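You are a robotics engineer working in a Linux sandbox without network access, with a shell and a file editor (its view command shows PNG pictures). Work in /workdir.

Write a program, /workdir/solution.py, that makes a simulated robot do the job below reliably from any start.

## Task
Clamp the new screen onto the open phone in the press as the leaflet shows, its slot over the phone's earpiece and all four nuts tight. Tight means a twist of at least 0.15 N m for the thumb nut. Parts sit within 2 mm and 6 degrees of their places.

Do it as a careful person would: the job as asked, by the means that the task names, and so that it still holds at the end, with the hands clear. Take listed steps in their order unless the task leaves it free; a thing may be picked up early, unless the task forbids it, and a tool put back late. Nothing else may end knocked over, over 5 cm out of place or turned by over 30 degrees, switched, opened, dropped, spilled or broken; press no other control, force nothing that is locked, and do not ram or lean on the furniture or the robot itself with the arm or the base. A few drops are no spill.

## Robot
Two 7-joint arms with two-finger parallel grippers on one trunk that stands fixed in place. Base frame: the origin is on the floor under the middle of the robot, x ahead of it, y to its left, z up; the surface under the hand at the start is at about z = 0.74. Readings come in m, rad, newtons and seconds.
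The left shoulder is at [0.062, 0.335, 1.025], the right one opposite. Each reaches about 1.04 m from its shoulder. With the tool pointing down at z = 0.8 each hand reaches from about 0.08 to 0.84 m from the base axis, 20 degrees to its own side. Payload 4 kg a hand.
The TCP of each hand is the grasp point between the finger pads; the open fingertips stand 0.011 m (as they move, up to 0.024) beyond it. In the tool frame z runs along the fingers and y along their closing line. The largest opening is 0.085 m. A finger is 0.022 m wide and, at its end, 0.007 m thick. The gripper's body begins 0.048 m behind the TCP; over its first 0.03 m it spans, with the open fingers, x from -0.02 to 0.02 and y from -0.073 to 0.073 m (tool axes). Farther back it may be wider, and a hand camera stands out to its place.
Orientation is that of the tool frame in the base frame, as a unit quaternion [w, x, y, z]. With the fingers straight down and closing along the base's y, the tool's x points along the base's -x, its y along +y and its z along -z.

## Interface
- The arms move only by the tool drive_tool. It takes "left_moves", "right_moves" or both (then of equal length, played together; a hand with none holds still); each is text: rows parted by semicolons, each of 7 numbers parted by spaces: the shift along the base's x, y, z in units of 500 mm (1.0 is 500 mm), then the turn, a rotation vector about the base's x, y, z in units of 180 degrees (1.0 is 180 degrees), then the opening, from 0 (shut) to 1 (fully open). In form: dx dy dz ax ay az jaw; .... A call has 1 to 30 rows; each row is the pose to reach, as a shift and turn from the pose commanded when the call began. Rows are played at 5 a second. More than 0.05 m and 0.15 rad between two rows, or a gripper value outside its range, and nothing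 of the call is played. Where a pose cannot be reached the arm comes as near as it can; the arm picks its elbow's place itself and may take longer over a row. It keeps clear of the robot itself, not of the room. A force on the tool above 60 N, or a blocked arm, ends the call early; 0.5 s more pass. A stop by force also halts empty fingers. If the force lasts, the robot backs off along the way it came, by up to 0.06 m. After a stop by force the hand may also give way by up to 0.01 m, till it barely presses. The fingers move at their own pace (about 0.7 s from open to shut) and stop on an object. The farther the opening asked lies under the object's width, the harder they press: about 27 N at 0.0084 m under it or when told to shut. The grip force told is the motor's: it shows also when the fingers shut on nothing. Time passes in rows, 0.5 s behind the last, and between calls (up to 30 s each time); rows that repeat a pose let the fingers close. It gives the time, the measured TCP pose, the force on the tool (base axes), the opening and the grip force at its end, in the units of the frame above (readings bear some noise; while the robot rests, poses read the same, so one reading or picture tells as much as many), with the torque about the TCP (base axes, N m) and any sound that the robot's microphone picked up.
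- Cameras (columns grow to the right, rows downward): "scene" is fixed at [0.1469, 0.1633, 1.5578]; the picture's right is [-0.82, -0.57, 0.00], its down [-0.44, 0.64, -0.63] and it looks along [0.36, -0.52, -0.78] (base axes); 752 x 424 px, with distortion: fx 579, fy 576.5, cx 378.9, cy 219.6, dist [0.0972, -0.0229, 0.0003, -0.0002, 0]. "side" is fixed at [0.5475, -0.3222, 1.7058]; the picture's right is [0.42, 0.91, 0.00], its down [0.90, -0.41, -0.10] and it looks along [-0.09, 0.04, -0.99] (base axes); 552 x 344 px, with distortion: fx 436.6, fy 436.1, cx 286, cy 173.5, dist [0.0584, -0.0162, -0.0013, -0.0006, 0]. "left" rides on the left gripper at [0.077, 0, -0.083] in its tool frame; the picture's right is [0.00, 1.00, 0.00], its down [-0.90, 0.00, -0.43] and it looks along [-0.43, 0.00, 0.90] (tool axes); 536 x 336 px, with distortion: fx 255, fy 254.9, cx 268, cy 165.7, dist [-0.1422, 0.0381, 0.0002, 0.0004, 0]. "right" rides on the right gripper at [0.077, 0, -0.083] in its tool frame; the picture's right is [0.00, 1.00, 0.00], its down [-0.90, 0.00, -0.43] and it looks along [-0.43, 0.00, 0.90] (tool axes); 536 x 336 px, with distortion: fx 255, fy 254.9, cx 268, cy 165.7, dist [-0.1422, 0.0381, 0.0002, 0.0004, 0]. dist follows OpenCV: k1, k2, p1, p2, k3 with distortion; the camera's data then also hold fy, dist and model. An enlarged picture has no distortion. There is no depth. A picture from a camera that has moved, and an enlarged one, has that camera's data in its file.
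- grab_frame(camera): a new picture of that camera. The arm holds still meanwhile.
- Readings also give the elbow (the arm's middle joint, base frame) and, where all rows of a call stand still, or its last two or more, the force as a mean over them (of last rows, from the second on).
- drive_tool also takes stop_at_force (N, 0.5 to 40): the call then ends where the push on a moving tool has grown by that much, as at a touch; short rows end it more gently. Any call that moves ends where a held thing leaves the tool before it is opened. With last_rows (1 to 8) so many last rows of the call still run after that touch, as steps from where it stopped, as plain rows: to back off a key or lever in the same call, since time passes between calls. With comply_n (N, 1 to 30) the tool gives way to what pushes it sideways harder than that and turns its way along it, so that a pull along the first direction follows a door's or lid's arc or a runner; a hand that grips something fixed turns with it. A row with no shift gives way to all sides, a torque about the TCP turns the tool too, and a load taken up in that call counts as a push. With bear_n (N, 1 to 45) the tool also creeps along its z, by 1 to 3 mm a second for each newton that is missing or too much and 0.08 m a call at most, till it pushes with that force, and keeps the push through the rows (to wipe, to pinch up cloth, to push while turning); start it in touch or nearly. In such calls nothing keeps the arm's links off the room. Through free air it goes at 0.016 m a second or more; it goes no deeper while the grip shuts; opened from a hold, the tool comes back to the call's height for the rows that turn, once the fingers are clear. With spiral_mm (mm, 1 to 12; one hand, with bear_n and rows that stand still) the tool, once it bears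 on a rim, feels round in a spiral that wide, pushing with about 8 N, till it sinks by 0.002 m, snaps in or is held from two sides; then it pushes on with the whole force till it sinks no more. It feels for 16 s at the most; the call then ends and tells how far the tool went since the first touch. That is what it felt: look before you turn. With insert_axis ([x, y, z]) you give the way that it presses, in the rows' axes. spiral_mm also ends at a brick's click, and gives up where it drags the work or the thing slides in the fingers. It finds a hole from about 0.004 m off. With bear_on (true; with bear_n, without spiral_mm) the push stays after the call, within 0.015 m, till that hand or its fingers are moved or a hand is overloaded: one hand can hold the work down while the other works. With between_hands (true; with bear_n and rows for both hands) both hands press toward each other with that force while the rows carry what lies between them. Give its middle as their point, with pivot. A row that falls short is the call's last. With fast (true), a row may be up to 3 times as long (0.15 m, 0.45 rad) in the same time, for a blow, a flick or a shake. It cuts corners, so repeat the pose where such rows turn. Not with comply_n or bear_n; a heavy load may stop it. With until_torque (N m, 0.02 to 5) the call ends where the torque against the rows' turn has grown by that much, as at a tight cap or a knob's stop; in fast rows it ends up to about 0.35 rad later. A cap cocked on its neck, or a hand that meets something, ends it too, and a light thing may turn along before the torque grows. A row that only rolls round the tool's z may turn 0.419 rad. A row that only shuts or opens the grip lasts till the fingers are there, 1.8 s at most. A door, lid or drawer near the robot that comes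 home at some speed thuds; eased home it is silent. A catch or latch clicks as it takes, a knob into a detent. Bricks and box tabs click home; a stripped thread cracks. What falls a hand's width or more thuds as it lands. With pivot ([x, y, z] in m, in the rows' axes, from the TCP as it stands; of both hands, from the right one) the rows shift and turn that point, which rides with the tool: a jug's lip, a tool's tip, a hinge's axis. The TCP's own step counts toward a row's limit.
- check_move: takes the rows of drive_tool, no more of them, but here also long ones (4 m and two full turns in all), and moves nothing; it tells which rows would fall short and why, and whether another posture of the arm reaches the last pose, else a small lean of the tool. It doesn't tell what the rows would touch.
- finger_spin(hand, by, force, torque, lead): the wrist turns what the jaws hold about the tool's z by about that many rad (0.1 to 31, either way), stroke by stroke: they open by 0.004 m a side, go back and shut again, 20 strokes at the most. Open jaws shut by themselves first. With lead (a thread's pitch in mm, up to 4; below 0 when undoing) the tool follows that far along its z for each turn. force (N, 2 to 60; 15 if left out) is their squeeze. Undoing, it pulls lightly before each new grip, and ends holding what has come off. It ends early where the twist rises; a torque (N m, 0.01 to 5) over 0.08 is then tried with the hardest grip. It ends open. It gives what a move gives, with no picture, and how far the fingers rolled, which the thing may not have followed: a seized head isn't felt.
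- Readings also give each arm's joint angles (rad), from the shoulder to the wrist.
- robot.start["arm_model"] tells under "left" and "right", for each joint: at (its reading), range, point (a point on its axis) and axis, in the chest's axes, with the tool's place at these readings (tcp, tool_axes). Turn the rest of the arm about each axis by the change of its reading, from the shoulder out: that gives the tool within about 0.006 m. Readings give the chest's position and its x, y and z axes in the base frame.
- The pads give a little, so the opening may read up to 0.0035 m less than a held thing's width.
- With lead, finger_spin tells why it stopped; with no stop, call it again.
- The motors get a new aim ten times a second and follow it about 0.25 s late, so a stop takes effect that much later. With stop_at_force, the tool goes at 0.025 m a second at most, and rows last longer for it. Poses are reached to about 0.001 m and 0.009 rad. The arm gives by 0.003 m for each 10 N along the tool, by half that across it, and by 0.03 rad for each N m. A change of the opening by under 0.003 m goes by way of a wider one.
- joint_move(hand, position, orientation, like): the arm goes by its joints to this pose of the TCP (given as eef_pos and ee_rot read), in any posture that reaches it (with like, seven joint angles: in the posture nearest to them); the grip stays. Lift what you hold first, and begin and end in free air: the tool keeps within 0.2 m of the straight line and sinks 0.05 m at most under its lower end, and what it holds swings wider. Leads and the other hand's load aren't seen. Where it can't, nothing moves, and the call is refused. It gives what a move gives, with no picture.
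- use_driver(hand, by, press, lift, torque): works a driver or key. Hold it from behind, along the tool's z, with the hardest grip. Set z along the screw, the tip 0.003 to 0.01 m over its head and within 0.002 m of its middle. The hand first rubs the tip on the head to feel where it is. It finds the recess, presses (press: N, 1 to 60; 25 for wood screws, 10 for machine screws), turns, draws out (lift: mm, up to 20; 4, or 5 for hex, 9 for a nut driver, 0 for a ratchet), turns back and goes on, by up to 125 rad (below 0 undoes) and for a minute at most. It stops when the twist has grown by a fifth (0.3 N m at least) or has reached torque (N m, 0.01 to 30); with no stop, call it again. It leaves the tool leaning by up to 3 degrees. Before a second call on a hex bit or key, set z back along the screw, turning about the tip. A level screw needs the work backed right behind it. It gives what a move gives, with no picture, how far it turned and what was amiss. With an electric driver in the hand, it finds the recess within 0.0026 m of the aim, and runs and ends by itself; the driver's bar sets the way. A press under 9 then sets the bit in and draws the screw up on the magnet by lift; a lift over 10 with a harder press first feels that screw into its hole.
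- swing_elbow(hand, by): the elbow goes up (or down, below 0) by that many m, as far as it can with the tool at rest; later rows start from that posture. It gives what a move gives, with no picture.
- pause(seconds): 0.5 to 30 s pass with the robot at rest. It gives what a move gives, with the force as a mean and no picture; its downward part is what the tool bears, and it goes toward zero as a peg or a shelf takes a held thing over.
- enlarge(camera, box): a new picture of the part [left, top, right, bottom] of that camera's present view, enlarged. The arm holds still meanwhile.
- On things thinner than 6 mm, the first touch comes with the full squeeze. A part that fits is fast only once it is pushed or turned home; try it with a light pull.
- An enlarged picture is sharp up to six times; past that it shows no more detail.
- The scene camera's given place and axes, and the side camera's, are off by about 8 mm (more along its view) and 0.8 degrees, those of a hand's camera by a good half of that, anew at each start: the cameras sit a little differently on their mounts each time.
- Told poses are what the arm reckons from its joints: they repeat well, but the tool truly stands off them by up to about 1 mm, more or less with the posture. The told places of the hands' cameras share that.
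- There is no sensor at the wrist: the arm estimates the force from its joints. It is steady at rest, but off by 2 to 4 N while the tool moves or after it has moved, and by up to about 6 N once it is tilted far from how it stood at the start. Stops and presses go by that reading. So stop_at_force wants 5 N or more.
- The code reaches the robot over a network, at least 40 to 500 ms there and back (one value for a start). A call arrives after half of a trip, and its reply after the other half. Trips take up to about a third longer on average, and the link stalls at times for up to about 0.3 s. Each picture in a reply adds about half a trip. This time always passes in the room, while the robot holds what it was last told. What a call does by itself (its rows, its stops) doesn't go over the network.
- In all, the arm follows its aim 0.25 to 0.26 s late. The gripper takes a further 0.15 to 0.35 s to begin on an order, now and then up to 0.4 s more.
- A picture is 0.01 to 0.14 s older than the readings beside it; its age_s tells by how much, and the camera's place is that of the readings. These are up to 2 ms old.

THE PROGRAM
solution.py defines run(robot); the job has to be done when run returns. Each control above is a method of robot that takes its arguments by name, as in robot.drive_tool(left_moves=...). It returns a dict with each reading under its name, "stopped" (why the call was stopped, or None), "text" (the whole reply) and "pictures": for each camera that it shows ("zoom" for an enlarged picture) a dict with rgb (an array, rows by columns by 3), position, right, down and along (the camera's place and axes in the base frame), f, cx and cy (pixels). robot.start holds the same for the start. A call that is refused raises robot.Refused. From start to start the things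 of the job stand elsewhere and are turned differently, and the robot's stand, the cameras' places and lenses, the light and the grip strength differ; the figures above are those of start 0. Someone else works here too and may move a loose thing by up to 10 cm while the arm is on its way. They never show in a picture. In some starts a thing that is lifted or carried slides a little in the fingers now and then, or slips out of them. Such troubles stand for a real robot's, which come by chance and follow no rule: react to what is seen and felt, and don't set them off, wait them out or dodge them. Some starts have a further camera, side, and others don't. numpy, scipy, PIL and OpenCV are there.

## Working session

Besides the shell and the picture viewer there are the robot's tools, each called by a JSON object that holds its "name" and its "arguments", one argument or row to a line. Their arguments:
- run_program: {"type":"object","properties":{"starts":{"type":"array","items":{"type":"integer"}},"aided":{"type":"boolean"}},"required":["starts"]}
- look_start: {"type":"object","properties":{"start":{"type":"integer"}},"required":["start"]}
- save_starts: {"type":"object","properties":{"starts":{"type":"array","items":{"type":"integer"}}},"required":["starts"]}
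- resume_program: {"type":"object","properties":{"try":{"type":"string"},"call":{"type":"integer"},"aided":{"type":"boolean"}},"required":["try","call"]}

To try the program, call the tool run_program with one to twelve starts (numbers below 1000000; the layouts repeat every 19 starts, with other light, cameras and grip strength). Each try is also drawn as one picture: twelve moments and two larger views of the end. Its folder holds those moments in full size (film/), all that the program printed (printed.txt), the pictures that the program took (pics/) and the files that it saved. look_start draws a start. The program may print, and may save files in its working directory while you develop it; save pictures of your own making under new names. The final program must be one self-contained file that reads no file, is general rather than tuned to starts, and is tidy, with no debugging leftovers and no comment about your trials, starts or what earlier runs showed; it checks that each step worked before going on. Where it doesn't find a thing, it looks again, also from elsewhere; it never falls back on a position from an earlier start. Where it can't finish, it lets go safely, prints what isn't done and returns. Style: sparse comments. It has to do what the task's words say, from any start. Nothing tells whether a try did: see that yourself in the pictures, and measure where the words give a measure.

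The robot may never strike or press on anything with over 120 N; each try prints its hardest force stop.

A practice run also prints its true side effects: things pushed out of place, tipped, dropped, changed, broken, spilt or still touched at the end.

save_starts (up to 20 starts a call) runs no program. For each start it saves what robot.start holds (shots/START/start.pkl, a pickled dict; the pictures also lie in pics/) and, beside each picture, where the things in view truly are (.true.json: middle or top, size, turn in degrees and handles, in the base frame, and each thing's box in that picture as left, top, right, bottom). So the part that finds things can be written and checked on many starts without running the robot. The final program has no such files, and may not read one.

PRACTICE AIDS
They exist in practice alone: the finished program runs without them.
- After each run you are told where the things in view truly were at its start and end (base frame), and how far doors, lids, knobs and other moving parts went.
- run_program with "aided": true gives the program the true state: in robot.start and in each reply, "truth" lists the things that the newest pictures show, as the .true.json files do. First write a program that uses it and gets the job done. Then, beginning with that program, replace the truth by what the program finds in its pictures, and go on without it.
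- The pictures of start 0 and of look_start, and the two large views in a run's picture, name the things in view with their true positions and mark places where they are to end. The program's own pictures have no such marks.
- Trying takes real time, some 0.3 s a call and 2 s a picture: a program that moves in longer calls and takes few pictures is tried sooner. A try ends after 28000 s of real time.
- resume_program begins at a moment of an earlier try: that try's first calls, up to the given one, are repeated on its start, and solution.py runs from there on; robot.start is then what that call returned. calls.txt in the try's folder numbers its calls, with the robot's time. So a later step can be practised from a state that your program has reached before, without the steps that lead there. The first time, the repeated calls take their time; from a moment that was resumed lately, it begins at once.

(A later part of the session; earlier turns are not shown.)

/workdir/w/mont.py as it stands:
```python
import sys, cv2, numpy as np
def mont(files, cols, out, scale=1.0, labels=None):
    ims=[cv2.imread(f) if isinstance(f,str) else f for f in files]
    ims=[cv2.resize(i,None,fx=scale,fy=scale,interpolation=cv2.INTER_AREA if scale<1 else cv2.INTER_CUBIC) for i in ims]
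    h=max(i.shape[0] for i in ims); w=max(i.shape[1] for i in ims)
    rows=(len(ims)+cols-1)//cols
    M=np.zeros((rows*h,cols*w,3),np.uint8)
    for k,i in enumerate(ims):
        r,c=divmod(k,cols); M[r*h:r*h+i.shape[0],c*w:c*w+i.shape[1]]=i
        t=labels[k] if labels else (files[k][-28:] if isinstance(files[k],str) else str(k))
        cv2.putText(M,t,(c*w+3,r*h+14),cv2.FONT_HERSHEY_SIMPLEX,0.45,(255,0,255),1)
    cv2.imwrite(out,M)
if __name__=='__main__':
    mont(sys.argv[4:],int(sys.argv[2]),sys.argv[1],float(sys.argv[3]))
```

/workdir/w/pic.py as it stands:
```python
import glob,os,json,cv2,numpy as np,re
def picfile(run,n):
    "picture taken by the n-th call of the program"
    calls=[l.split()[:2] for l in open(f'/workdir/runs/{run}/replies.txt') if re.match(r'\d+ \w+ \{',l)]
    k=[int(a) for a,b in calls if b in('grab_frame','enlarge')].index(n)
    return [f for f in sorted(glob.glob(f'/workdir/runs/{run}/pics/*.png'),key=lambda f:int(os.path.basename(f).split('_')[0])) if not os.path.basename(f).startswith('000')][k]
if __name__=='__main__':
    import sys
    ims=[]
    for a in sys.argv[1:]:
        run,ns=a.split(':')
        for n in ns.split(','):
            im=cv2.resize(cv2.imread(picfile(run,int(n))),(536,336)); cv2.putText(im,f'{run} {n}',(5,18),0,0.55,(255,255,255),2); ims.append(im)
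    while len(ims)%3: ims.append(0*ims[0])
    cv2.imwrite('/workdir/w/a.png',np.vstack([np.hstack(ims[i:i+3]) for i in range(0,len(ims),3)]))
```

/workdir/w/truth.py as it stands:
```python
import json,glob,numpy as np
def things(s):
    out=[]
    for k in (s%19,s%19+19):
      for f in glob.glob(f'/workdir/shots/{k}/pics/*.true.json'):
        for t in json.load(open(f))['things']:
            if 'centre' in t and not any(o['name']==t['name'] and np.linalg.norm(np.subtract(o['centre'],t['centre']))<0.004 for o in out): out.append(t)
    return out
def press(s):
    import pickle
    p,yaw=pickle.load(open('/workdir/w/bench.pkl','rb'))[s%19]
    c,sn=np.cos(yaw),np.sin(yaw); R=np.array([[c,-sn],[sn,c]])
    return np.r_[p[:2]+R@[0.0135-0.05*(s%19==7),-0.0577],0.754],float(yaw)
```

{"name": "run_program", "arguments": {
  "starts": [138,139,140,141,142,143,144,145,146,147,148,149]
}}

```text
start 138: the program ran to its end; ended at 1621 s after 547 calls; force stops 0; side effects: none; picture: runs/044_start138/film.png
truly, at the start (base frame, m): press pad middle [0.541, -0.419, 0.755], turned -84.0 degrees; open phone middle [0.567, -0.105, 0.746], turned 177.0 degrees; new screen middle [0.693, -0.408, 0.754], turned -88.0 degrees; pressure bar middle [0.657, -0.137, 0.748], turned -116.0 degrees; pressure bar middle [0.748, -0.118, 0.748], turned -104.0 degrees; thumb nut middle [0.49, -0.308, 0.749], turned 168.0 degrees; thumb nut middle [0.494, -0.176, 0.749], turned 166.0 degrees; thumb nut middle [0.608, 0.022, 0.747], turned -73.0 degrees; thumb nut middle [0.735, 0.009, 0.748], turned -143.0 degrees; long parts mat middle [0.617, -0.413, 0.747], turned -86.0 degrees; yellow patch lead middle [0.588, 0.075, 0.742]
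truly, at the end (base frame, m): press pad middle [0.67, -0.255, 0.756], turned -90.0 degrees; open phone middle [0.67, -0.255, 0.762], turned -90.0 degrees; new screen middle [0.67, -0.255, 0.766], turned -90.0 degrees; pressure bar middle [0.704, -0.255, 0.773], turned -90.0 degrees; pressure bar middle [0.636, -0.255, 0.773], turned -90.0 degrees; thumb nut middle [0.704, -0.213, 0.786], turned 131.0 degrees; thumb nut middle [0.636, -0.297, 0.786], turned 72.0 degrees; thumb nut middle [0.704, -0.297, 0.786], turned -107.0 degrees; thumb nut middle [0.636, -0.213, 0.786], turned 175.0 degrees; long parts mat middle [0.617, -0.413, 0.747], turned -86.0 degrees; leaflet middle [0.889, -0.235, 0.875], turned -90.0 degrees; yellow usb plug middle [0.707, 0.053, 0.744], turned -90.0 degrees; yellow patch lead middle [0.588, 0.075, 0.742]; yellow barrel plug middle [0.708, 0.097, 0.745], turned -90.0 degrees
The screen is clamped.

start 139: the program ran to its end; ended at 1650 s after 495 calls; force stops 0; side effects: none; picture: runs/044_start139/film.png
truly, at the start (base frame, m): press pad middle [0.534, -0.368, 0.755], turned -88.0 degrees; open phone middle [0.544, -0.085, 0.746], turned 11.0 degrees; new screen middle [0.686, -0.368, 0.754], turned -92.0 degrees; pressure bar middle [0.655, -0.132, 0.748], turned 114.0 degrees; pressure bar middle [0.739, -0.134, 0.748], turned 103.0 degrees; thumb nut middle [0.577, -0.249, 0.749], turned -163.0 degrees; thumb nut middle [0.524, -0.223, 0.749], turned 107.0 degrees; thumb nut middle [0.477, -0.184, 0.748], turned -163.0 degrees; thumb nut middle [0.724, -0.007, 0.749], turned 132.0 degrees; yellow patch lead middle [0.588, 0.075, 0.742]; white patch lead middle [0.589, 0.183, 0.742]; yellow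 barrel plug middle [0.708, 0.097, 0.745], turned -90.0 degrees; yellow usb plug middle [0.707, 0.053, 0.744], turned -90.0 degrees; white usb plug middle [0.707, 0.161, 0.744], turned -90.0 degrees; white usb-c plug middle [0.708, 0.205, 0.743], turned -90.0 degrees; blue patch lead middle [0.588, 0.291, 0.743]
truly, at the end (base frame, m): press pad middle [0.67, -0.255, 0.756], turned -90.0 degrees; open phone middle [0.67, -0.255, 0.762], turned -90.0 degrees; new screen middle [0.67, -0.255, 0.766], turned -90.0 degrees; pressure bar middle [0.705, -0.255, 0.773], turned -90.0 degrees; pressure bar middle [0.636, -0.255, 0.773], turned -90.0 degrees; thumb nut middle [0.704, -0.213, 0.786], turned 143.0 degrees; thumb nut middle [0.636, -0.297, 0.786], turned 63.0 degrees; thumb nut middle [0.704, -0.297, 0.786], turned 168.0 degrees; thumb nut middle [0.636, -0.213, 0.786], turned 62.0 degrees; long parts mat middle [0.61, -0.368, 0.747], turned -90.0 degrees; leaflet middle [0.889, -0.235, 0.875], turned -90.0 degrees; yellow usb plug middle [0.707, 0.053, 0.744], turned -90.0 degrees; yellow patch lead middle [0.588, 0.075, 0.742]; yellow barrel plug middle [0.708, 0.097, 0.745], turned -90.0 degrees
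The screen is clamped.

start 140: the program ran to its end; ended at 2738 s after 940 calls; force stops 0; side effects: none; picture: runs/044_start140/film.png
truly, at the start (base frame, m): press pad middle [0.493, -0.413, 0.755], turned -89.0 degrees; open phone middle [0.512, -0.139, 0.746], turned -85.0 degrees; new screen middle [0.645, -0.415, 0.754], turned -93.0 degrees; pressure bar middle [0.622, -0.1, 0.748], turned -78.0 degrees; pressure bar middle [0.69, -0.087, 0.748], turned -91.0 degrees; thumb nut middle [0.466, -0.254, 0.749], turned 82.0 degrees; thumb nut middle [0.515, -0.244, 0.749], turned 7.0 degrees; thumb nut middle [0.486, -0.328, 0.749], turned -122.0 degrees; thumb nut middle [0.515, 0.005, 0.748], turned 60.0 degrees; yellow patch lead middle [0.538, 0.075, 0.742]; long parts mat middle [0.569, -0.414, 0.747], turned -91.0 degrees; white patch lead middle [0.539, 0.183, 0.742]
truly, at the end (base frame, m): press pad middle [0.62, -0.255, 0.756], turned -90.0 degrees; open phone middle [0.62, -0.255, 0.762], turned -90.0 degrees; new screen middle [0.62, -0.255, 0.766], turned -90.0 degrees; pressure bar middle [0.586, -0.255, 0.773], turned -90.0 degrees; pressure bar middle [0.654, -0.254, 0.773], turned -90.0 degrees; thumb nut middle [0.586, -0.297, 0.786], turned 122.0 degrees; thumb nut middle [0.654, -0.213, 0.786], turned 109.0 degrees; thumb nut middle [0.654, -0.297, 0.786], turned 2.0 degrees; thumb nut middle [0.515, 0.005, 0.748], turned 60.0 degrees; long parts mat middle [0.569, -0.414, 0.747], turned -91.0 degrees; leaflet middle [0.839, -0.235, 0.875], turned -90.0 degrees; yellow usb plug middle [0.657, 0.053, 0.744], turned -90.0 degrees; yellow patch lead middle [0.538, 0.075, 0.742]; yellow barrel plug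 middle [0.658, 0.097, 0.745], turned -90.0 degrees; blue patch lead middle [0.538, 0.291, 0.743]
Stopped: the nut could not be put in its place.
Not done: nuts onto the studs, nuts tightened.

start 141: the program ran to its end; ended at 1578 s after 491 calls; force stops 0; side effects: none; picture: runs/044_start141/film.png
truly, at the start (base frame, m): press pad middle [0.742, 0.078, 0.755], turned -43.0 degrees; open phone middle [0.65, 0.365, 0.746], turned 140.0 degrees; new screen middle [0.85, 0.185, 0.754], turned -47.0 degrees; pressure bar middle [0.55, 0.428, 0.748], turned 79.0 degrees; pressure bar middle [0.565, 0.187, 0.748], turned -59.0 degrees; thumb nut middle [0.458, 0.362, 0.749], turned 34.0 degrees; thumb nut middle [0.544, 0.308, 0.749], turned 125.0 degrees; thumb nut middle [0.739, 0.202, 0.749], turned -165.0 degrees; thumb nut middle [0.498, 0.268, 0.749], turned 145.0 degrees; yellow patch lead middle [0.433, 0.469, 0.742]; yellow usb plug middle [0.534, 0.538, 0.744], turned -45.0 degrees; yellow barrel plug middle [0.503, 0.569, 0.745], turned -45.0 degrees; white patch lead middle [0.357, 0.546, 0.742]; white usb plug middle [0.457, 0.614, 0.744], turned -45.0 degrees
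truly, at the end (base frame, m): press pad middle [0.725, 0.294, 0.756], turned -45.0 degrees; open phone middle [0.725, 0.293, 0.762], turned -45.0 degrees; new screen middle [0.725, 0.293, 0.766], turned -45.0 degrees; pressure bar middle [0.748, 0.317, 0.773], turned -45.0 degrees; pressure bar middle [0.7, 0.269, 0.773], turned -45.0 degrees; thumb nut middle [0.779, 0.288, 0.786], turned -21.0 degrees; thumb nut middle [0.671, 0.299, 0.786], turned 56.0 degrees; thumb nut middle [0.73, 0.24, 0.786], turned -164.0 degrees; thumb nut middle [0.719, 0.347, 0.786], turned 113.0 degrees; long parts mat middle [0.796, 0.132, 0.747], turned -45.0 degrees; leaflet middle [0.865, 0.462, 0.875], turned -45.0 degrees; yellow usb plug middle [0.534, 0.538, 0.744], turned -45.0 degrees; yellow patch lead middle [0.433, 0.469, 0.742]; yellow barrel plug middle [0.503, 0.569, 0.745], turned -45.0 degrees
The screen is clamped.

start 142: the program ran to its end; ended at 1612 s after 519 calls; force stops 0; side effects: none; picture: runs/044_start142/film.png
truly, at the start (base frame, m): press pad middle [0.459, -0.447, 0.755], turned -88.0 degrees; open phone middle [0.505, -0.057, 0.746], turned 72.0 degrees; new screen middle [0.611, -0.447, 0.754], turned -92.0 degrees; pressure bar middle [0.637, -0.174, 0.748], turned 87.0 degrees; pressure bar middle [0.441, -0.291, 0.748], turned -126.0 degrees; thumb nut middle [0.46, -0.156, 0.749], turned 69.0 degrees; thumb nut middle [0.4, -0.145, 0.749], turned -169.0 degrees; thumb nut middle [0.368, -0.353, 0.747], turned -16.0 degrees; thumb nut middle [0.553, -0.165, 0.749], turned 174.0 degrees; yellow patch lead middle [0.488, 0.025, 0.742]; white patch lead middle [0.489, 0.133, 0.742]; yellow usb plug middle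 [0.607, 0.003, 0.744], turned -90.0 degrees; yellow barrel plug middle [0.608, 0.047, 0.745], turned -90.0 degrees; long parts mat middle [0.535, -0.447, 0.747], turned -90.0 degrees; white usb plug middle [0.607, 0.111, 0.744], turned -90.0 degrees; blue patch lead middle [0.488, 0.241, 0.743]
truly, at the end (base frame, m): press pad middle [0.57, -0.305, 0.756], turned -90.0 degrees; open phone middle [0.57, -0.304, 0.762], turned -90.0 degrees; new screen middle [0.57, -0.304, 0.766], turned -90.0 degrees; pressure bar middle [0.536, -0.305, 0.773], turned 90.0 degrees; pressure bar middle [0.605, -0.305, 0.773], turned -90.0 degrees; thumb nut middle [0.604, -0.347, 0.786], turned 39.0 degrees; thumb nut middle [0.536, -0.263, 0.786], turned 154.0 degrees; thumb nut middle [0.604, -0.263, 0.786], turned -63.0 degrees; thumb nut middle [0.536, -0.347, 0.786], turned 140.0 degrees; long parts mat middle [0.535, -0.447, 0.747], turned -90.0 degrees; leaflet middle [0.791, -0.29, 0.875], turned -90.0 degrees; yellow usb plug middle [0.607, 0.003, 0.744], turned -90.0 degrees; yellow patch lead middle [0.488, 0.025, 0.742]; blue patch lead middle [0.488, 0.241, 0.743]; yellow barrel plug middle [0.608, 0.047, 0.745], turned -90.0 degrees
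The screen is clamped.

start 143: the program ran to its end; ended at 2308 s after 581 calls; force stops 0; side effects: none; picture: runs/044_start143/film.png
truly, at the start (base frame, m): press pad middle [0.451, -0.471, 0.755], turned -84.0 degrees; open phone middle [0.479, -0.048, 0.746], turned 96.0 degrees; new screen middle [0.603, -0.461, 0.754], turned -88.0 degrees; pressure bar middle [0.587, -0.077, 0.748], turned -80.0 degrees; pressure bar middle [0.638, -0.189, 0.748], turned -91.0 degrees; thumb nut middle [0.529, -0.19, 0.749], turned -164.0 degrees; thumb nut middle [0.439, -0.356, 0.749], turned -10.0 degrees; thumb nut middle [0.413, -0.227, 0.749], turned -118.0 degrees; thumb nut middle [0.581, -0.168, 0.749], turned -13.0 degrees; yellow usb plug middle [0.607, 0.003, 0.744], turned -90.0 degrees; yellow patch lead middle [0.488, 0.025, 0.742]; yellow barrel plug middle [0.608, 0.047, 0.745], turned -90.0 degrees; white usb plug middle [0.607, 0.111, 0.744], turned -90.0 degrees; white patch lead middle [0.489, 0.133, 0.742]; leaflet middle [0.789, -0.285, 0.875], turned -90.0 degrees; long parts mat middle [0.527, -0.466, 0.747], turned -86.0 degrees
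truly, at the end (base frame, m): press pad middle [0.57, -0.305, 0.756], turned -90.0 degrees; open phone middle [0.57, -0.305, 0.762], turned -90.0 degrees; new screen middle [0.619, -0.4, 0.746], turned -93.0 degrees; pressure bar middle [0.587, -0.077, 0.748], turned -80.0 degrees; pressure bar middle [0.638, -0.189, 0.748], turned -91.0 degrees; thumb nut middle [0.53, -0.192, 0.749], turned -163.0 degrees; thumb nut middle [0.439, -0.356, 0.749], turned -10.0 degrees; thumb nut middle [0.413, -0.227, 0.749], turned -118.0 degrees; thumb nut middle [0.582, -0.167, 0.749], turned -12.0 degrees; long parts mat middle [0.527, -0.468, 0.747], turned -87.0 degrees; leaflet middle [0.789, -0.285, 0.875], turned -90.0 degrees; yellow usb plug middle [0.607, 0.003, 0.744], turned -90.0 degrees; yellow patch lead middle [0.488, 0.025, 0.742]; blue patch lead middle [0.488, 0.241, 0.743]; yellow barrel plug middle [0.608, 0.047, 0.745], turned -90.0 degrees
Stopped: the screen could not be put in its place.
Not done: screen into the phone, bars onto the studs, nuts onto the studs, nuts tightened.

start 144: the program ran to its end; ended at 1627 s after 527 calls; force stops 0; side effects: none; picture: runs/044_start144/film.png
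truly, at the start (base frame, m): press pad middle [0.435, -0.417, 0.755], turned -88.0 degrees; open phone middle [0.462, -0.129, 0.746], turned 119.0 degrees; new screen middle [0.587, -0.417, 0.754], turned -92.0 degrees; pressure bar middle [0.597, -0.028, 0.748], turned -154.0 degrees; pressure bar middle [0.602, -0.174, 0.748], turned 175.0 degrees; thumb nut middle [0.656, -0.105, 0.749], turned 129.0 degrees; thumb nut middle [0.434, -0.269, 0.749], turned -89.0 degrees; thumb nut middle [0.38, -0.264, 0.749], turned 39.0 degrees; thumb nut middle [0.459, -0.316, 0.749], turned 100.0 degrees; yellow usb plug middle [0.607, 0.053, 0.744], turned -90.0 degrees; yellow patch lead middle [0.488, 0.075, 0.742]; yellow barrel plug middle [0.608, 0.097, 0.745], turned -90.0 degrees; leaflet middle [0.789, -0.235, 0.875], turned -90.0 degrees; white usb plug middle [0.607, 0.161, 0.744], turned -90.0 degrees; white patch lead middle [0.489, 0.183, 0.742]; long parts mat middle [0.511, -0.417, 0.747], turned -90.0 degrees
truly, at the end (base frame, m): press pad middle [0.57, -0.255, 0.756], turned -90.0 degrees; open phone middle [0.57, -0.255, 0.762], turned -90.0 degrees; new screen middle [0.57, -0.254, 0.766], turned -90.0 degrees; pressure bar middle [0.604, -0.254, 0.773], turned -90.0 degrees; pressure bar middle [0.536, -0.255, 0.773], turned -90.0 degrees; thumb nut middle [0.536, -0.213, 0.786], turned 98.0 degrees; thumb nut middle [0.536, -0.297, 0.786], turned -124.0 degrees; thumb nut middle [0.604, -0.297, 0.786], turned 6.0 degrees; thumb nut middle [0.604, -0.213, 0.786], turned 67.0 degrees; long parts mat middle [0.511, -0.417, 0.747], turned -90.0 degrees; leaflet middle [0.789, -0.235, 0.875], turned -90.0 degrees; yellow usb plug middle [0.607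, 0.053, 0.744], turned -90.0 degrees; yellow patch lead middle [0.488, 0.075, 0.742]; blue patch lead middle [0.488, 0.291, 0.743]; yellow barrel plug middle [0.608, 0.097, 0.745], turned -90.0 degrees; white patch lead middle [0.489, 0.183, 0.742]
The screen is clamped.

start 145: the program ran to its end; ended at 1483 s after 489 calls; force stops 0; side effects: none; picture: runs/044_start145/film.png
truly, at the start (base frame, m): press pad middle [0.389, -0.383, 0.755], turned -96.0 degrees; open phone middle [0.39, -0.06, 0.746], turned -180.0 degrees; new screen middle [0.539, -0.405, 0.754], turned -100.0 degrees; pressure bar middle [0.552, -0.129, 0.748], turned -91.0 degrees; pressure bar middle [0.599, -0.083, 0.748], turned -92.0 degrees; thumb nut middle [0.487, -0.007, 0.749], turned 53.0 degrees; thumb nut middle [0.357, -0.223, 0.749], turned 14.0 degrees; thumb nut middle [0.381, -0.162, 0.749], turned -60.0 degrees; thumb nut middle [0.452, -0.154, 0.749], turned -7.0 degrees; long parts mat middle [0.464, -0.394, 0.747], turned -98.0 degrees; yellow patch lead middle [0.438, 0.075, 0.742]; yellow usb plug middle [0.557, 0.053, 0.744], turned -90.0 degrees; yellow barrel plug middle [0.558, 0.097, 0.745], turned -90.0 degrees; leaflet middle [0.739, -0.235, 0.875], turned -90.0 degrees; white usb plug middle [0.557, 0.161, 0.744], turned -90.0 degrees; white patch lead middle [0.439, 0.183, 0.742]
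truly, at the end (base frame, m): press pad middle [0.52, -0.255, 0.756], turned -90.0 degrees; open phone middle [0.52, -0.255, 0.762], turned -90.0 degrees; new screen middle [0.52, -0.254, 0.766], turned -90.0 degrees; pressure bar middle [0.486, -0.255, 0.773], turned -91.0 degrees; pressure bar middle [0.554, -0.255, 0.773], turned -90.0 degrees; thumb nut middle [0.486, -0.213, 0.786], turned 42.0 degrees; thumb nut middle [0.554, -0.213, 0.786], turned -21.0 degrees; thumb nut middle [0.554, -0.297, 0.786], turned -87.0 degrees; thumb nut middle [0.486, -0.297, 0.786], turned -26.0 degrees; long parts mat middle [0.464, -0.394, 0.747], turned -98.0 degrees; leaflet middle [0.739, -0.235, 0.875], turned -90.0 degrees; blue patch lead middle [0.438, 0.291, 0.743]; yellow usb plug middle [0.557, 0.053, 0.744], turned -90.0 degrees; yellow patch lead middle [0.438, 0.075, 0.742]; white patch lead middle [0.439, 0.183, 0.742]; yellow barrel plug middle [0.558, 0.097, 0.745], turned -90.0 degrees
The screen is clamped.

start 146: the program ran to its end; ended at 1536 s after 488 calls; force stops 0; side effects: none; picture: runs/044_start146/film.png
truly, at the start (base frame, m): press pad middle [0.391, -0.508, 0.755], turned -87.0 degrees; open phone middle [0.379, -0.162, 0.746], turned 117.0 degrees; new screen middle [0.543, -0.504, 0.754], turned -91.0 degrees; pressure bar middle [0.568, -0.174, 0.748], turned 37.0 degrees; pressure bar middle [0.486, -0.233, 0.748], turned 93.0 degrees; thumb nut middle [0.35, -0.314, 0.749], turned 24.0 degrees; thumb nut middle [0.611, -0.419, 0.749], turned -101.0 degrees; thumb nut middle [0.362, -0.368, 0.749], turned -95.0 degrees; thumb nut middle [0.489, -0.083, 0.747], turned -115.0 degrees; long parts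 mat middle [0.467, -0.506, 0.747], turned -89.0 degrees; yellow patch lead middle [0.438, -0.025, 0.742]; yellow usb plug middle [0.557, -0.047, 0.744], turned -90.0 degrees; yellow barrel plug middle [0.558, -0.003, 0.745], turned -90.0 degrees; white patch lead middle [0.439, 0.083, 0.742]; white usb plug middle [0.557, 0.061, 0.744], turned -90.0 degrees; white usb-c plug middle [0.558, 0.105, 0.743], turned -90.0 degrees
truly, at the end (base frame, m): press pad middle [0.52, -0.355, 0.756], turned -90.0 degrees; open phone middle [0.52, -0.355, 0.762], turned -90.0 degrees; new screen middle [0.52, -0.355, 0.766], turned -90.0 degrees; pressure bar middle [0.554, -0.355, 0.773], turned -90.0 degrees; pressure bar middle [0.486, -0.355, 0.773], turned -90.0 degrees; thumb nut middle [0.554, -0.397, 0.786], turned -2.0 degrees; thumb nut middle [0.486, -0.397, 0.786], turned -104.0 degrees; thumb nut middle [0.486, -0.313, 0.786], turned -134.0 degrees; thumb nut middle [0.554, -0.313, 0.786], turned -151.0 degrees; long parts mat middle [0.467, -0.506, 0.747], turned -89.0 degrees; leaflet middle [0.739, -0.335, 0.875], turned -90.0 degrees; yellow usb plug middle [0.557, -0.047, 0.744], turned -90.0 degrees; yellow patch lead middle [0.438, -0.025, 0.742]; blue patch lead middle [0.438, 0.191, 0.743]; yellow barrel plug middle [0.558, -0.003, 0.745], turned -90.0 degrees
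The screen is clamped.

start 147: the program ran to its end; ended at 1615 s after 542 calls; force stops 0; side effects: none; picture: runs/044_start147/film.png
truly, at the start (base frame, m): press pad middle [0.354, -0.508, 0.755], turned -87.0 degrees; open phone middle [0.344, -0.231, 0.746], turned -88.0 degrees; new screen middle [0.506, -0.507, 0.754], turned -91.0 degrees; pressure bar middle [0.485, -0.222, 0.748], turned -93.0 degrees; pressure bar middle [0.566, -0.184, 0.748], turned -96.0 degrees; thumb nut middle [0.298, -0.143, 0.749], turned -114.0 degrees; thumb nut middle [0.372, -0.082, 0.747], turned 1.0 degrees; thumb nut middle [0.364, -0.356, 0.749], turned -64.0 degrees; thumb nut middle [0.422, -0.155, 0.749], turned -56.0 degrees; yellow usb plug middle [0.507, -0.047, 0.744], turned -90.0 degrees; yellow barrel plug middle [0.508, -0.003, 0.745], turned -90.0 degrees; yellow patch lead middle [0.388, -0.025, 0.742]; white usb plug middle [0.507, 0.061, 0.744], turned -90.0 degrees; long parts mat middle [0.43, -0.507, 0.747], turned -89.0 degrees; white patch lead middle [0.389, 0.083, 0.742]; white usb-c plug middle [0.508, 0.105, 0.743], turned -90.0 degrees
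truly, at the end (base frame, m): press pad middle [0.47, -0.355, 0.756], turned -90.0 degrees; open phone middle [0.47, -0.355, 0.762], turned -90.0 degrees; new screen middle [0.47, -0.355, 0.766], turned -90.0 degrees; pressure bar middle [0.505, -0.355, 0.773], turned 90.0 degrees; pressure bar middle [0.436, -0.355, 0.773], turned 90.0 degrees; thumb nut middle [0.504, -0.313, 0.786], turned -144.0 degrees; thumb nut middle [0.436, -0.397, 0.786], turned -27.0 degrees; thumb nut middle [0.504, -0.397, 0.786], turned -94.0 degrees; thumb nut middle [0.436, -0.313, 0.786], turned -111.0 degrees; long parts mat middle [0.43, -0.507, 0.747], turned -89.0 degrees; leaflet middle [0.695, -0.307, 0.875], turned -90.0 degrees; yellow usb plug middle [0.507, -0.047, 0.744], turned -90.0 degrees; blue patch lead middle [0.388, 0.191, 0.743]; yellow patch lead middle [0.388, -0.025, 0.742]; yellow barrel plug middle [0.508, -0.003, 0.745], turned -90.0 degrees; blue network plug middle [0.509, 0.213, 0.745], turned -90.0 degrees
The screen is clamped.

start 148: the program ran to its end; ended at 1512 s after 500 calls; force stops 0; side effects: none; picture: runs/044_start148/film.png
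truly, at the start (base frame, m): press pad middle [0.543, -0.38, 0.755], turned -86.0 degrees; open phone middle [0.572, -0.123, 0.746], turned -92.0 degrees; new screen middle [0.695, -0.374, 0.754], turned -90.0 degrees; pressure bar middle [0.722, -0.081, 0.748], turned -138.0 degrees; pressure bar middle [0.556, -0.237, 0.748], turned -103.0 degrees; thumb nut middle [0.665, -0.162, 0.749], turned 1.0 degrees; thumb nut middle [0.642, -0.062, 0.749], turned 6.0 degrees; thumb nut middle [0.486, -0.22, 0.749], turned 107.0 degrees; thumb nut middle [0.517, -0.052, 0.749], turned 28.0 degrees; long parts mat middle [0.619, -0.377, 0.747], turned -88.0 degrees; yellow patch lead middle [0.588, 0.075, 0.742]; white patch lead middle [0.589, 0.183, 0.742]; yellow usb plug middle [0.707, 0.053, 0.744], turned -90.0 degrees; yellow barrel plug middle [0.708, 0.097, 0.745], turned -90.0 degrees; blue patch lead middle [0.588, 0.291, 0.743]
truly, at the end (base frame, m): press pad middle [0.67, -0.255, 0.756], turned -90.0 degrees; open phone middle [0.67, -0.255, 0.762], turned -90.0 degrees; new screen middle [0.671, -0.255, 0.766], turned -90.0 degrees; pressure bar middle [0.636, -0.255, 0.773], turned -90.0 degrees; pressure bar middle [0.705, -0.255, 0.773], turned -90.0 degrees; thumb nut middle [0.636, -0.213, 0.786], turned -108.0 degrees; thumb nut middle [0.636, -0.297, 0.786], turned -30.0 degrees; thumb nut middle [0.704, -0.213, 0.786], turned 57.0 degrees; thumb nut middle [0.704, -0.297, 0.786], turned -11.0 degrees; long parts mat middle [0.619, -0.377, 0.747], turned -88.0 degrees; leaflet middle [0.891, -0.242, 0.875], turned -90.0 degrees; yellow usb plug middle [0.707, 0.053, 0.744], turned -90.0 degrees; yellow patch lead middle [0.588, 0.075, 0.742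]; yellow barrel plug middle [0.708, 0.097, 0.745], turned -90.0 degrees
The screen is clamped.

start 149: the program ran to its end; ended at 1564 s after 511 calls; force stops 0; side effects: none; picture: runs/044_start149/film.png
truly, at the start (base frame, m): press pad middle [0.496, -0.487, 0.755], turned -95.0 degrees; open phone middle [0.495, -0.151, 0.746], turned -124.0 degrees; new screen middle [0.647, -0.507, 0.754], turned -99.0 degrees; pressure bar middle [0.626, -0.191, 0.748], turned -94.0 degrees; pressure bar middle [0.699, -0.191, 0.748], turned -106.0 degrees; thumb nut middle [0.62, -0.099, 0.749], turned -102.0 degrees; thumb nut middle [0.693, -0.094, 0.748], turned -38.0 degrees; thumb nut middle [0.495, -0.337, 0.749], turned 144.0 degrees; thumb nut middle [0.47, -0.289, 0.749], turned 170.0 degrees; long parts mat middle [0.572, -0.497, 0.747], turned -97.0 degrees; focus bracket middle [0.56, 0.694, 0.764], turned -84.0 degrees; blue patch lead middle [0.538, 0.191, 0.743]; blue network plug middle [0.659, 0.213, 0.745], turned -90.0 degrees; blue network plug middle [0.659, 0.169, 0.745], turned -90.0 degrees; microscope head middle [0.515, 0.815, 0.793], turned -6.0 degrees
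truly, at the end (base frame, m): press pad middle [0.62, -0.355, 0.756], turned -90.0 degrees; open phone middle [0.62, -0.354, 0.762], turned -90.0 degrees; new screen middle [0.621, -0.355, 0.766], turned -90.0 degrees; pressure bar middle [0.586, -0.355, 0.773], turned 90.0 degrees; pressure bar middle [0.654, -0.354, 0.773], turned 90.0 degrees; thumb nut middle [0.654, -0.313, 0.786], turned -127.0 degrees; thumb nut middle [0.586, -0.397, 0.786], turned -64.0 degrees; thumb nut middle [0.654, -0.397, 0.786], turned 112.0 degrees; thumb nut middle [0.586, -0.313, 0.786], turned 140.0 degrees; long parts mat middle [0.572, -0.497, 0.747], turned -97.0 degrees; leaflet middle [0.839, -0.335, 0.875], turned -90.0 degrees; focus bracket middle [0.56, 0.694, 0.764], turned -84.0 degrees; yellow usb plug middle [0.657, -0.047, 0.744], turned -90.0 degrees; yellow patch lead middle [0.538, -0.025, 0.742]; blue patch lead middle [0.538, 0.191, 0.743]; blue network plug middle [0.659, 0.213, 0.745], turned -90.0 degrees
The screen is clamped.
```

```bash
cd /workdir; ls runs/044_start140 runs/044_start143; sed -n '60,135p' runs/044_start143/calls.txt | cut -c1-140; ls runs/044_start143/pics | grep png | sort -n | tr '\n' ' ' | cut -c1-1500
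```

```text
runs/044_start140:
calls.txt
film
film.png
pics
printed.txt
solution.py

runs/044_start143:
calls.txt
film
film.png
pics
printed.txt
solution.py
60 131.3 s enlarge
61 136.7 s joint_move
62 138.4 s drive_tool
63 139.2 s drive_tool
64 146.0 s joint_move
65 147.4 s drive_tool
66 147.6 s enlarge
67 152.1 s joint_move
68 152.2 s enlarge
69 157.4 s joint_move
70 157.6 s grab_frame
71 171.3 s drive_tool
72 176.9 s joint_move
73 177.0 s grab_frame
74 180.1 s drive_tool
75 182.9 s drive_tool
76 183.1 s enlarge
77 184.2 s drive_tool
78 186.7 s drive_tool
79 188.5 s drive_tool
80 188.7 s enlarge
81 191.8 s drive_tool
82 192.0 s enlarge
83 196.8 s joint_move
84 197.1 s enlarge
85 198.0 s drive_tool
86 200.1 s drive_tool
87 201.1 s drive_tool
88 202.6 s drive_tool
89 202.7 s enlarge
90 205.3 s drive_tool
91 206.1 s drive_tool
92 208.0 s drive_tool
93 209.6 s drive_tool
94 209.8 s enlarge
95 211.7 s drive_tool
96 213.6 s joint_move
97 213.7 s grab_frame
98 215.7 s drive_tool
99 218.8 s drive_tool
100 218.9 s enlarge
101 220.1 s drive_tool
102 221.9 s drive_tool
103 224.2 s drive_tool
104 224.4 s enlarge
105 227.5 s drive_tool
106 227.7 s enlarge
107 229.5 s joint_move
108 231.1 s drive_tool
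109 232.0 s drive_tool
110 232.1 s enlarge
111 233.3 s joint_move
112 234.8 s drive_tool
113 234.9 s enlarge
114 239.4 s joint_move
115 239.6 s enlarge
116 244.1 s joint_move
117 244.3 s grab_frame
118 257.9 s joint_move
119 258.1 s grab_frame
120 262.3 s drive_tool
121 263.5 s joint_move
122 266.3 s drive_tool
123 267.4 s drive_tool
124 271.1 s drive_tool
125 272.0 s drive_tool
126 277.8 s drive_tool
127 278.7 s drive_tool
128 280.5 s drive_tool
129 281.6 s drive_tool
130 283.3 s joint_move
131 285.4 s drive_tool
132 285.5 s grab_frame
133 298.6 s joint_move
134 298.7 s grab_frame
135 302.2 s drive_tool
000_left.png 000_right.png 000_scene.png 000_side.png 007_zoom.png 010_zoom.png 013_zoom.png 015_zoom.png 018_zoom.png 030_right.png 033_right.png 037_right.png 041_zoom.png 047_zoom.png 050_zoom.png 052_zoom.png 057_zoom.png 063_zoom.png 067_right.png 071_zoom.png 077_zoom.png 079_zoom.png 087_zoom.png 089_zoom.png 092_right.png 096_right.png 100_zoom.png 104_zoom.png 106_zoom.png 109_zoom.png 114_zoom.png 120_zoom.png 123_right.png 126_zoom.png 131_zoom.png 133_zoom.png 138_zoom.png 141_zoom.png 143_zoom.png 145_right.png 149_right.png 163_right.png 166_right.png 180_right.png 183_right.png 197_right.png 200_right.png 214_right.png 216_right.png 230_right.png 233_right.png 235_right.png 237_right.png 240_right.png 242_right.png 244_right.png 247_right.png 249_right.png 251_right.png 254_right.png 256_right.png 258_right.png 261_right.png 263_right.png 265_right.png 268_right.png 270_right.png 272_right.png 274_right.png 277_right.png 290_right.png 293_right.png 306_right.png 308_right.png 322_right.png 324_right.png 335_right.png 337_right.png 348_right.png 350_right.png 353_right.png 355_right.png 357_right.png 360_right.png 362_right.png 364_right.png 366_right.png 368_right.png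 371_right.png 373_right.png 375_right.png 377_right.png 379_right.png 383_right.png 387_right.png 389_right.png 391_right.png 393_right.png 396_right.png 398_right.png 400_right.png 402_right.png 404_right.png 407_right.png 409_right.png 411_right.png 413_right.png 416_right.png 420_right.png 423_
```

```bash
cd /workdir; sed -n '395,470p' runs/044_start140/calls.txt | cut -c1-140; ls runs/044_start140/pics | grep png | sort -n | tr '\n' ' ' | cut -c1-3000; cat w/lib.py
```

```text
395 1184.7 s drive_tool
396 1208.7 s finger_spin
397 1210.3 s drive_tool
398 1212.1 s drive_tool
399 1213.4 s drive_tool
400 1217.4 s joint_move
401 1221.5 s joint_move
402 1223.1 s drive_tool
403 1226.1 s drive_tool
404 1228.3 s drive_tool
405 1230.1 s drive_tool
406 1232.2 s joint_move
407 1232.7 s grab_frame
408 1234.5 s drive_tool
409 1237.5 s drive_tool
410 1238.1 s enlarge
411 1239.8 s drive_tool
412 1241.5 s drive_tool
413 1244.9 s drive_tool
414 1247.1 s drive_tool
415 1247.6 s enlarge
416 1251.3 s drive_tool
417 1251.8 s enlarge
418 1255.0 s joint_move
419 1255.5 s enlarge
420 1256.9 s drive_tool
421 1258.5 s drive_tool
422 1259.9 s drive_tool
423 1260.4 s enlarge
424 1263.3 s drive_tool
425 1264.5 s drive_tool
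426 1267.0 s drive_tool
427 1268.5 s drive_tool
428 1269.0 s enlarge
429 1270.5 s drive_tool
430 1272.3 s drive_tool
431 1273.5 s joint_move
432 1274.9 s drive_tool
433 1277.9 s drive_tool
434 1279.3 s drive_tool
435 1281.1 s drive_tool
436 1285.6 s joint_move
437 1287.0 s drive_tool
438 1289.4 s drive_tool
439 1352.2 s finger_spin
440 1353.9 s drive_tool
441 1355.6 s drive_tool
442 1356.8 s drive_tool
443 1361.8 s joint_move
444 1363.1 s drive_tool
445 1366.6 s drive_tool
446 1367.9 s drive_tool
447 1369.7 s drive_tool
448 1374.2 s joint_move
449 1375.6 s drive_tool
450 1378.0 s drive_tool
451 1440.5 s finger_spin
452 1442.3 s drive_tool
453 1444.1 s drive_tool
454 1445.3 s drive_tool
455 1450.2 s joint_move
456 1451.8 s drive_tool
457 1455.3 s drive_tool
458 1456.7 s drive_tool
459 1458.5 s drive_tool
460 1463.0 s joint_move
461 1464.4 s drive_tool
462 1466.8 s drive_tool
463 1488.9 s finger_spin
464 1490.5 s drive_tool
465 1492.3 s drive_tool
466 1493.5 s drive_tool
467 1497.8 s joint_move
468 1499.4 s drive_tool
469 1502.5 s drive_tool
470 1504.0 s drive_tool
000_left.png 000_right.png 000_scene.png 000_side.png 007_zoom.png 010_zoom.png 013_zoom.png 015_zoom.png 018_zoom.png 030_right.png 033_right.png 036_right.png 039_right.png 042_right.png 045_right.png 048_right.png 051_right.png 054_right.png 057_right.png 060_right.png 063_right.png 066_right.png 068_right.png 071_right.png 074_right.png 078_right.png 081_zoom.png 087_zoom.png 089_zoom.png 092_zoom.png 096_zoom.png 102_zoom.png 105_right.png 109_zoom.png 115_zoom.png 117_zoom.png 119_zoom.png 125_zoom.png 130_zoom.png 134_right.png 137_zoom.png 144_zoom.png 146_zoom.png 148_zoom.png 154_zoom.png 160_zoom.png 169_right.png 173_zoom.png 178_zoom.png 180_zoom.png 182_zoom.png 187_zoom.png 192_zoom.png 201_right.png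 204_zoom.png 209_zoom.png 211_zoom.png 213_zoom.png 217_zoom.png 223_zoom.png 232_right.png 235_right.png 237_right.png 240_right.png 242_right.png 244_right.png 246_right.png 248_right.png 250_right.png 253_right.png 255_right.png 257_right.png 260_right.png 263_zoom.png 273_right.png 277_right.png 281_right.png 283_right.png 285_right.png 288_right.png 290_right.png 292_right.png 294_right.png 296_right.png 298_right.png 300_right.png 303_right.png 305_right.png 307_right.png 309_right.png 311_right.png 313_right.png 316_right.png 319_zoom.png 323_zoom.png 325_zoom.png 327_zoom.png 331_zoom.png 336_zoom.png 387_right.png 390_zoom.png 394_zoom.png 396_zoom.png 398_zoom.png 405_zoom.png 409_zoom.png 414_zoom.png 462_right.png 465_zoom.png 470_zoom.png 472_zoom.png 474_zoom.png 478_zoom.png 483_zoom.png 531_right.png 534_zoom.png 540_right.png 542_right.png 544_right.png 546_right.png 548_right.png 550_right.png 552_right.png 554_right.png 556_right.png 558_right.png 560_right.png 562_right.png 564_right.png 566_right.png 569_right.png 571_right.png 573_right.png 575_right.png 577_right.png 579_right.png 582_right.png 585_zoom.png 590_right.png 592_right.png 594_right.png 596_right.png 598_right.png 600_right.png 602_right.png 604_right.png 608_right.png 612_right.png 614_right.png 616_right.png 618_right.png 620_right.png 622_right.png 624_right.png 626_right.png 629_right.png 633_right.png 635_right.png 637_right.png 639_right.png 641_right.png 644_right.png 646_right.png 648_right.png 650_right.png 652_right.png 654_right.png 656_right.png 658_right.png 660_right.png 662_right.png 664_right.png 666_right.png 668_right.png 670_right.png 672_right.png 675_right.png 678_right.png 682_right.png 686_right.png 688_right.png 690_right.png 692_right.png 694_right.png 696_right.png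 698_right.png 700_right.png 703_right.png 707_right.png 709_right.png 711_right.png 713_right.png 715_right.png 717_right.png 720_right.png 722_right.png 725_right.png 729_right.png 731_right.png 733_right.png 735_right.png 737_right.png 739_right.png 741_right.png 743_right.png 746_right.png 750_right.png 752_right.png 754_right.png 756_right.png 759_right.png 761_right.png 763_right.png 765_right.png 768_right.png 772_right.png 774_right.png 776_right.png 778_rig
import sys,pickle,glob,json,time,os; sys.path.insert(0,'/workdir/w')
exec(''.join(open(f).read() for f in sorted(glob.glob('/workdir/src/[a-z]_*.py'))))
from truth import *
from mont import mont
np.set_printoptions(precision=2,suppress=True,linewidth=200)
def toolof(r,h):
    q=r[h+'_ee_rot']; return pose(r[h+'_eef_pos'],Rotation.from_quat([*q[1:],q[0]]).as_rotvec())
def overlay(view,kind,T,k=2,im=None):
    if im is None: im=cv2.resize(view.rgb[:,:,::-1],None,fx=k,fy=k,interpolation=cv2.INTER_CUBIC)
    p,uv,n,ok=find_edges(view,kind,T,0.6*MM); p=p[:,0]; q=view.project(apply(T,p)); r=np.abs(((q-uv)*n).sum(1))/max(1,0.25*MM*view.scale(T[:3,3]))
    for u,o in zip(q,ok&(r<1)): cv2.circle(im,tuple(np.round(((u+.5)*k-.5)*16).astype(int)),14,(0,255,0) if o else (255,0,255),-1,cv2.LINE_AA,4)
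    return im
def show(T): return '(%.1f %.1f %.1f | %.1f %.1f %.1f)'%(*(T[:3,3]*1000),*np.degrees(Rotation.from_matrix(T[:3,:3]).as_euler('xyz')))
def mkview(d):
    v=View.__new__(View); v.__dict__.update(d); v.level=colours(v.rgb[::2,::2])[1]; return v
def truth_parts(s):
    K={'press pad':PAD,'open phone':PHONE,'new screen':SCREEN,'pressure bar':BAR,'thumb nut':NUT}
    out=[]
    for t in things(s):
        if t['name'] in K:
            k=K[t['name']]; c=t['centre']
            out.append((k,flat(c[0],c[1],c[2]-k.size[2]/2,np.radians(t.get('turn',t.get('yaw',0))+(0 if k in(BAR,NUT) else 90)))))
    return out
def log(*a): print(*[show(x) if isinstance(x,np.ndarray) and x.shape==(4,4) else round(float(x),4) if isinstance(x,(float,np.floating)) else x for x in a])
class R: pass
def setup(s):
    r=R(); r.start=pickle.load(open(f'/workdir/shots/{s}/start.pkl','rb'))
    p,yaw=press(s); bench=Bench(flat(*p,yaw))
    arm, idle = sorted([Arm(r,h) for h in ('left','right')], key=lambda a: np.linalg.norm(a.shoulder - bench.at(0, 0.02, 0)[:3, 3])); arm.bench=bench
    return arm,bench
def kept(run):
    out=[]
    with open(f'/workdir/runs/{run}/kept.pkl','rb') as f:
        while True:
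            try: n,k,T,d=pickle.load(f)
            except EOFError: break
            out.append((n,{x.name:x for x in PARTS+(PRESS,)}[k],T,mkview(d)))
    return out
def logs(run):
    import re
    out={}
    for l in open(f'/workdir/runs/{run}/log.txt'):
        m=re.match(r'\[(\d+)\] +(low look|hold|seated|press|closed) (.*)',l)
        if m: out[int(m[1])]=(m[2],m[3])
    return out
def parseT(txt):
    import re
    out=[]
    for m in re.finditer(r'\(([-\d. ]+)\|([-\d. ]+)\)',txt):
        T=np.eye(4); T[:3,3]=np.array(m[1].split(),float)/1000; T[:3,:3]=Rotation.from_euler('xyz',np.array(m[2].split(),float),degrees=True).as_matrix(); out.append(T)
    return out
def benchof(run): return [parseT(v[1])[0] for n,v in logs(run).items() if v[0]=='press' and 'mount' in v[1]][0]
def tag(k): return {ON_EDGE:'EDGE',HUB_UP:'HUB',STRIP_UP:'UNDER',ON_SIDE:'SIDE'}.get(k,'')
from pic import picfile
def mountof(run): return [parseT(v[1])[1] for n,v in logs(run).items() if v[0]=='press' and 'mount' in v[1]][0]
def armof(run):
    s=int(run.split('start')[1]); arm,_=setup(s%19); T=benchof(run); arm.bench=Bench(flat(*T[:3,3],yaw_of(T))); arm.mount=mountof(run); return arm
def viewof(run,n,arm,opening=0.085):
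    f=picfile(run,n); d=json.load(open(f[:-4]+'.json')); d['rgb']=cv2.imread(f)[:,:,::-1]
    tool=View(d).told@inv(arm.camera); return View(d,tool,opening,arm.mount)
```

```bash
cd /workdir; cat > w/pp.py <<'EOF'
import sys,glob,cv2,numpy as np
ims=[]
for a in sys.argv[1:]:
    run,ns=a.split(':')
    for n in ns.split(','):
        f=glob.glob(f'/workdir/runs/{run}/pics/{int(n):03d}_*.png')[0]
        im=cv2.resize(cv2.imread(f),(536,336)); cv2.putText(im,f'{run} {n}',(5,18),0,0.55,(255,255,255),2); ims.append(im)
while len(ims)%3: ims.append(0*ims[0])
cv2.imwrite('/workdir/w/a.png',np.vstack([np.hstack(ims[i:i+3]) for i in range(0,len(ims),3)]))
EOF
python3 w/pp.py 044_start143:126,133,138,145,149,166,183,200,216; cp w/a.png w/b.png; python3 w/pp.py 044_start140:30,36,232,260,263,531,534,582,585
```

```text
(no output)
```

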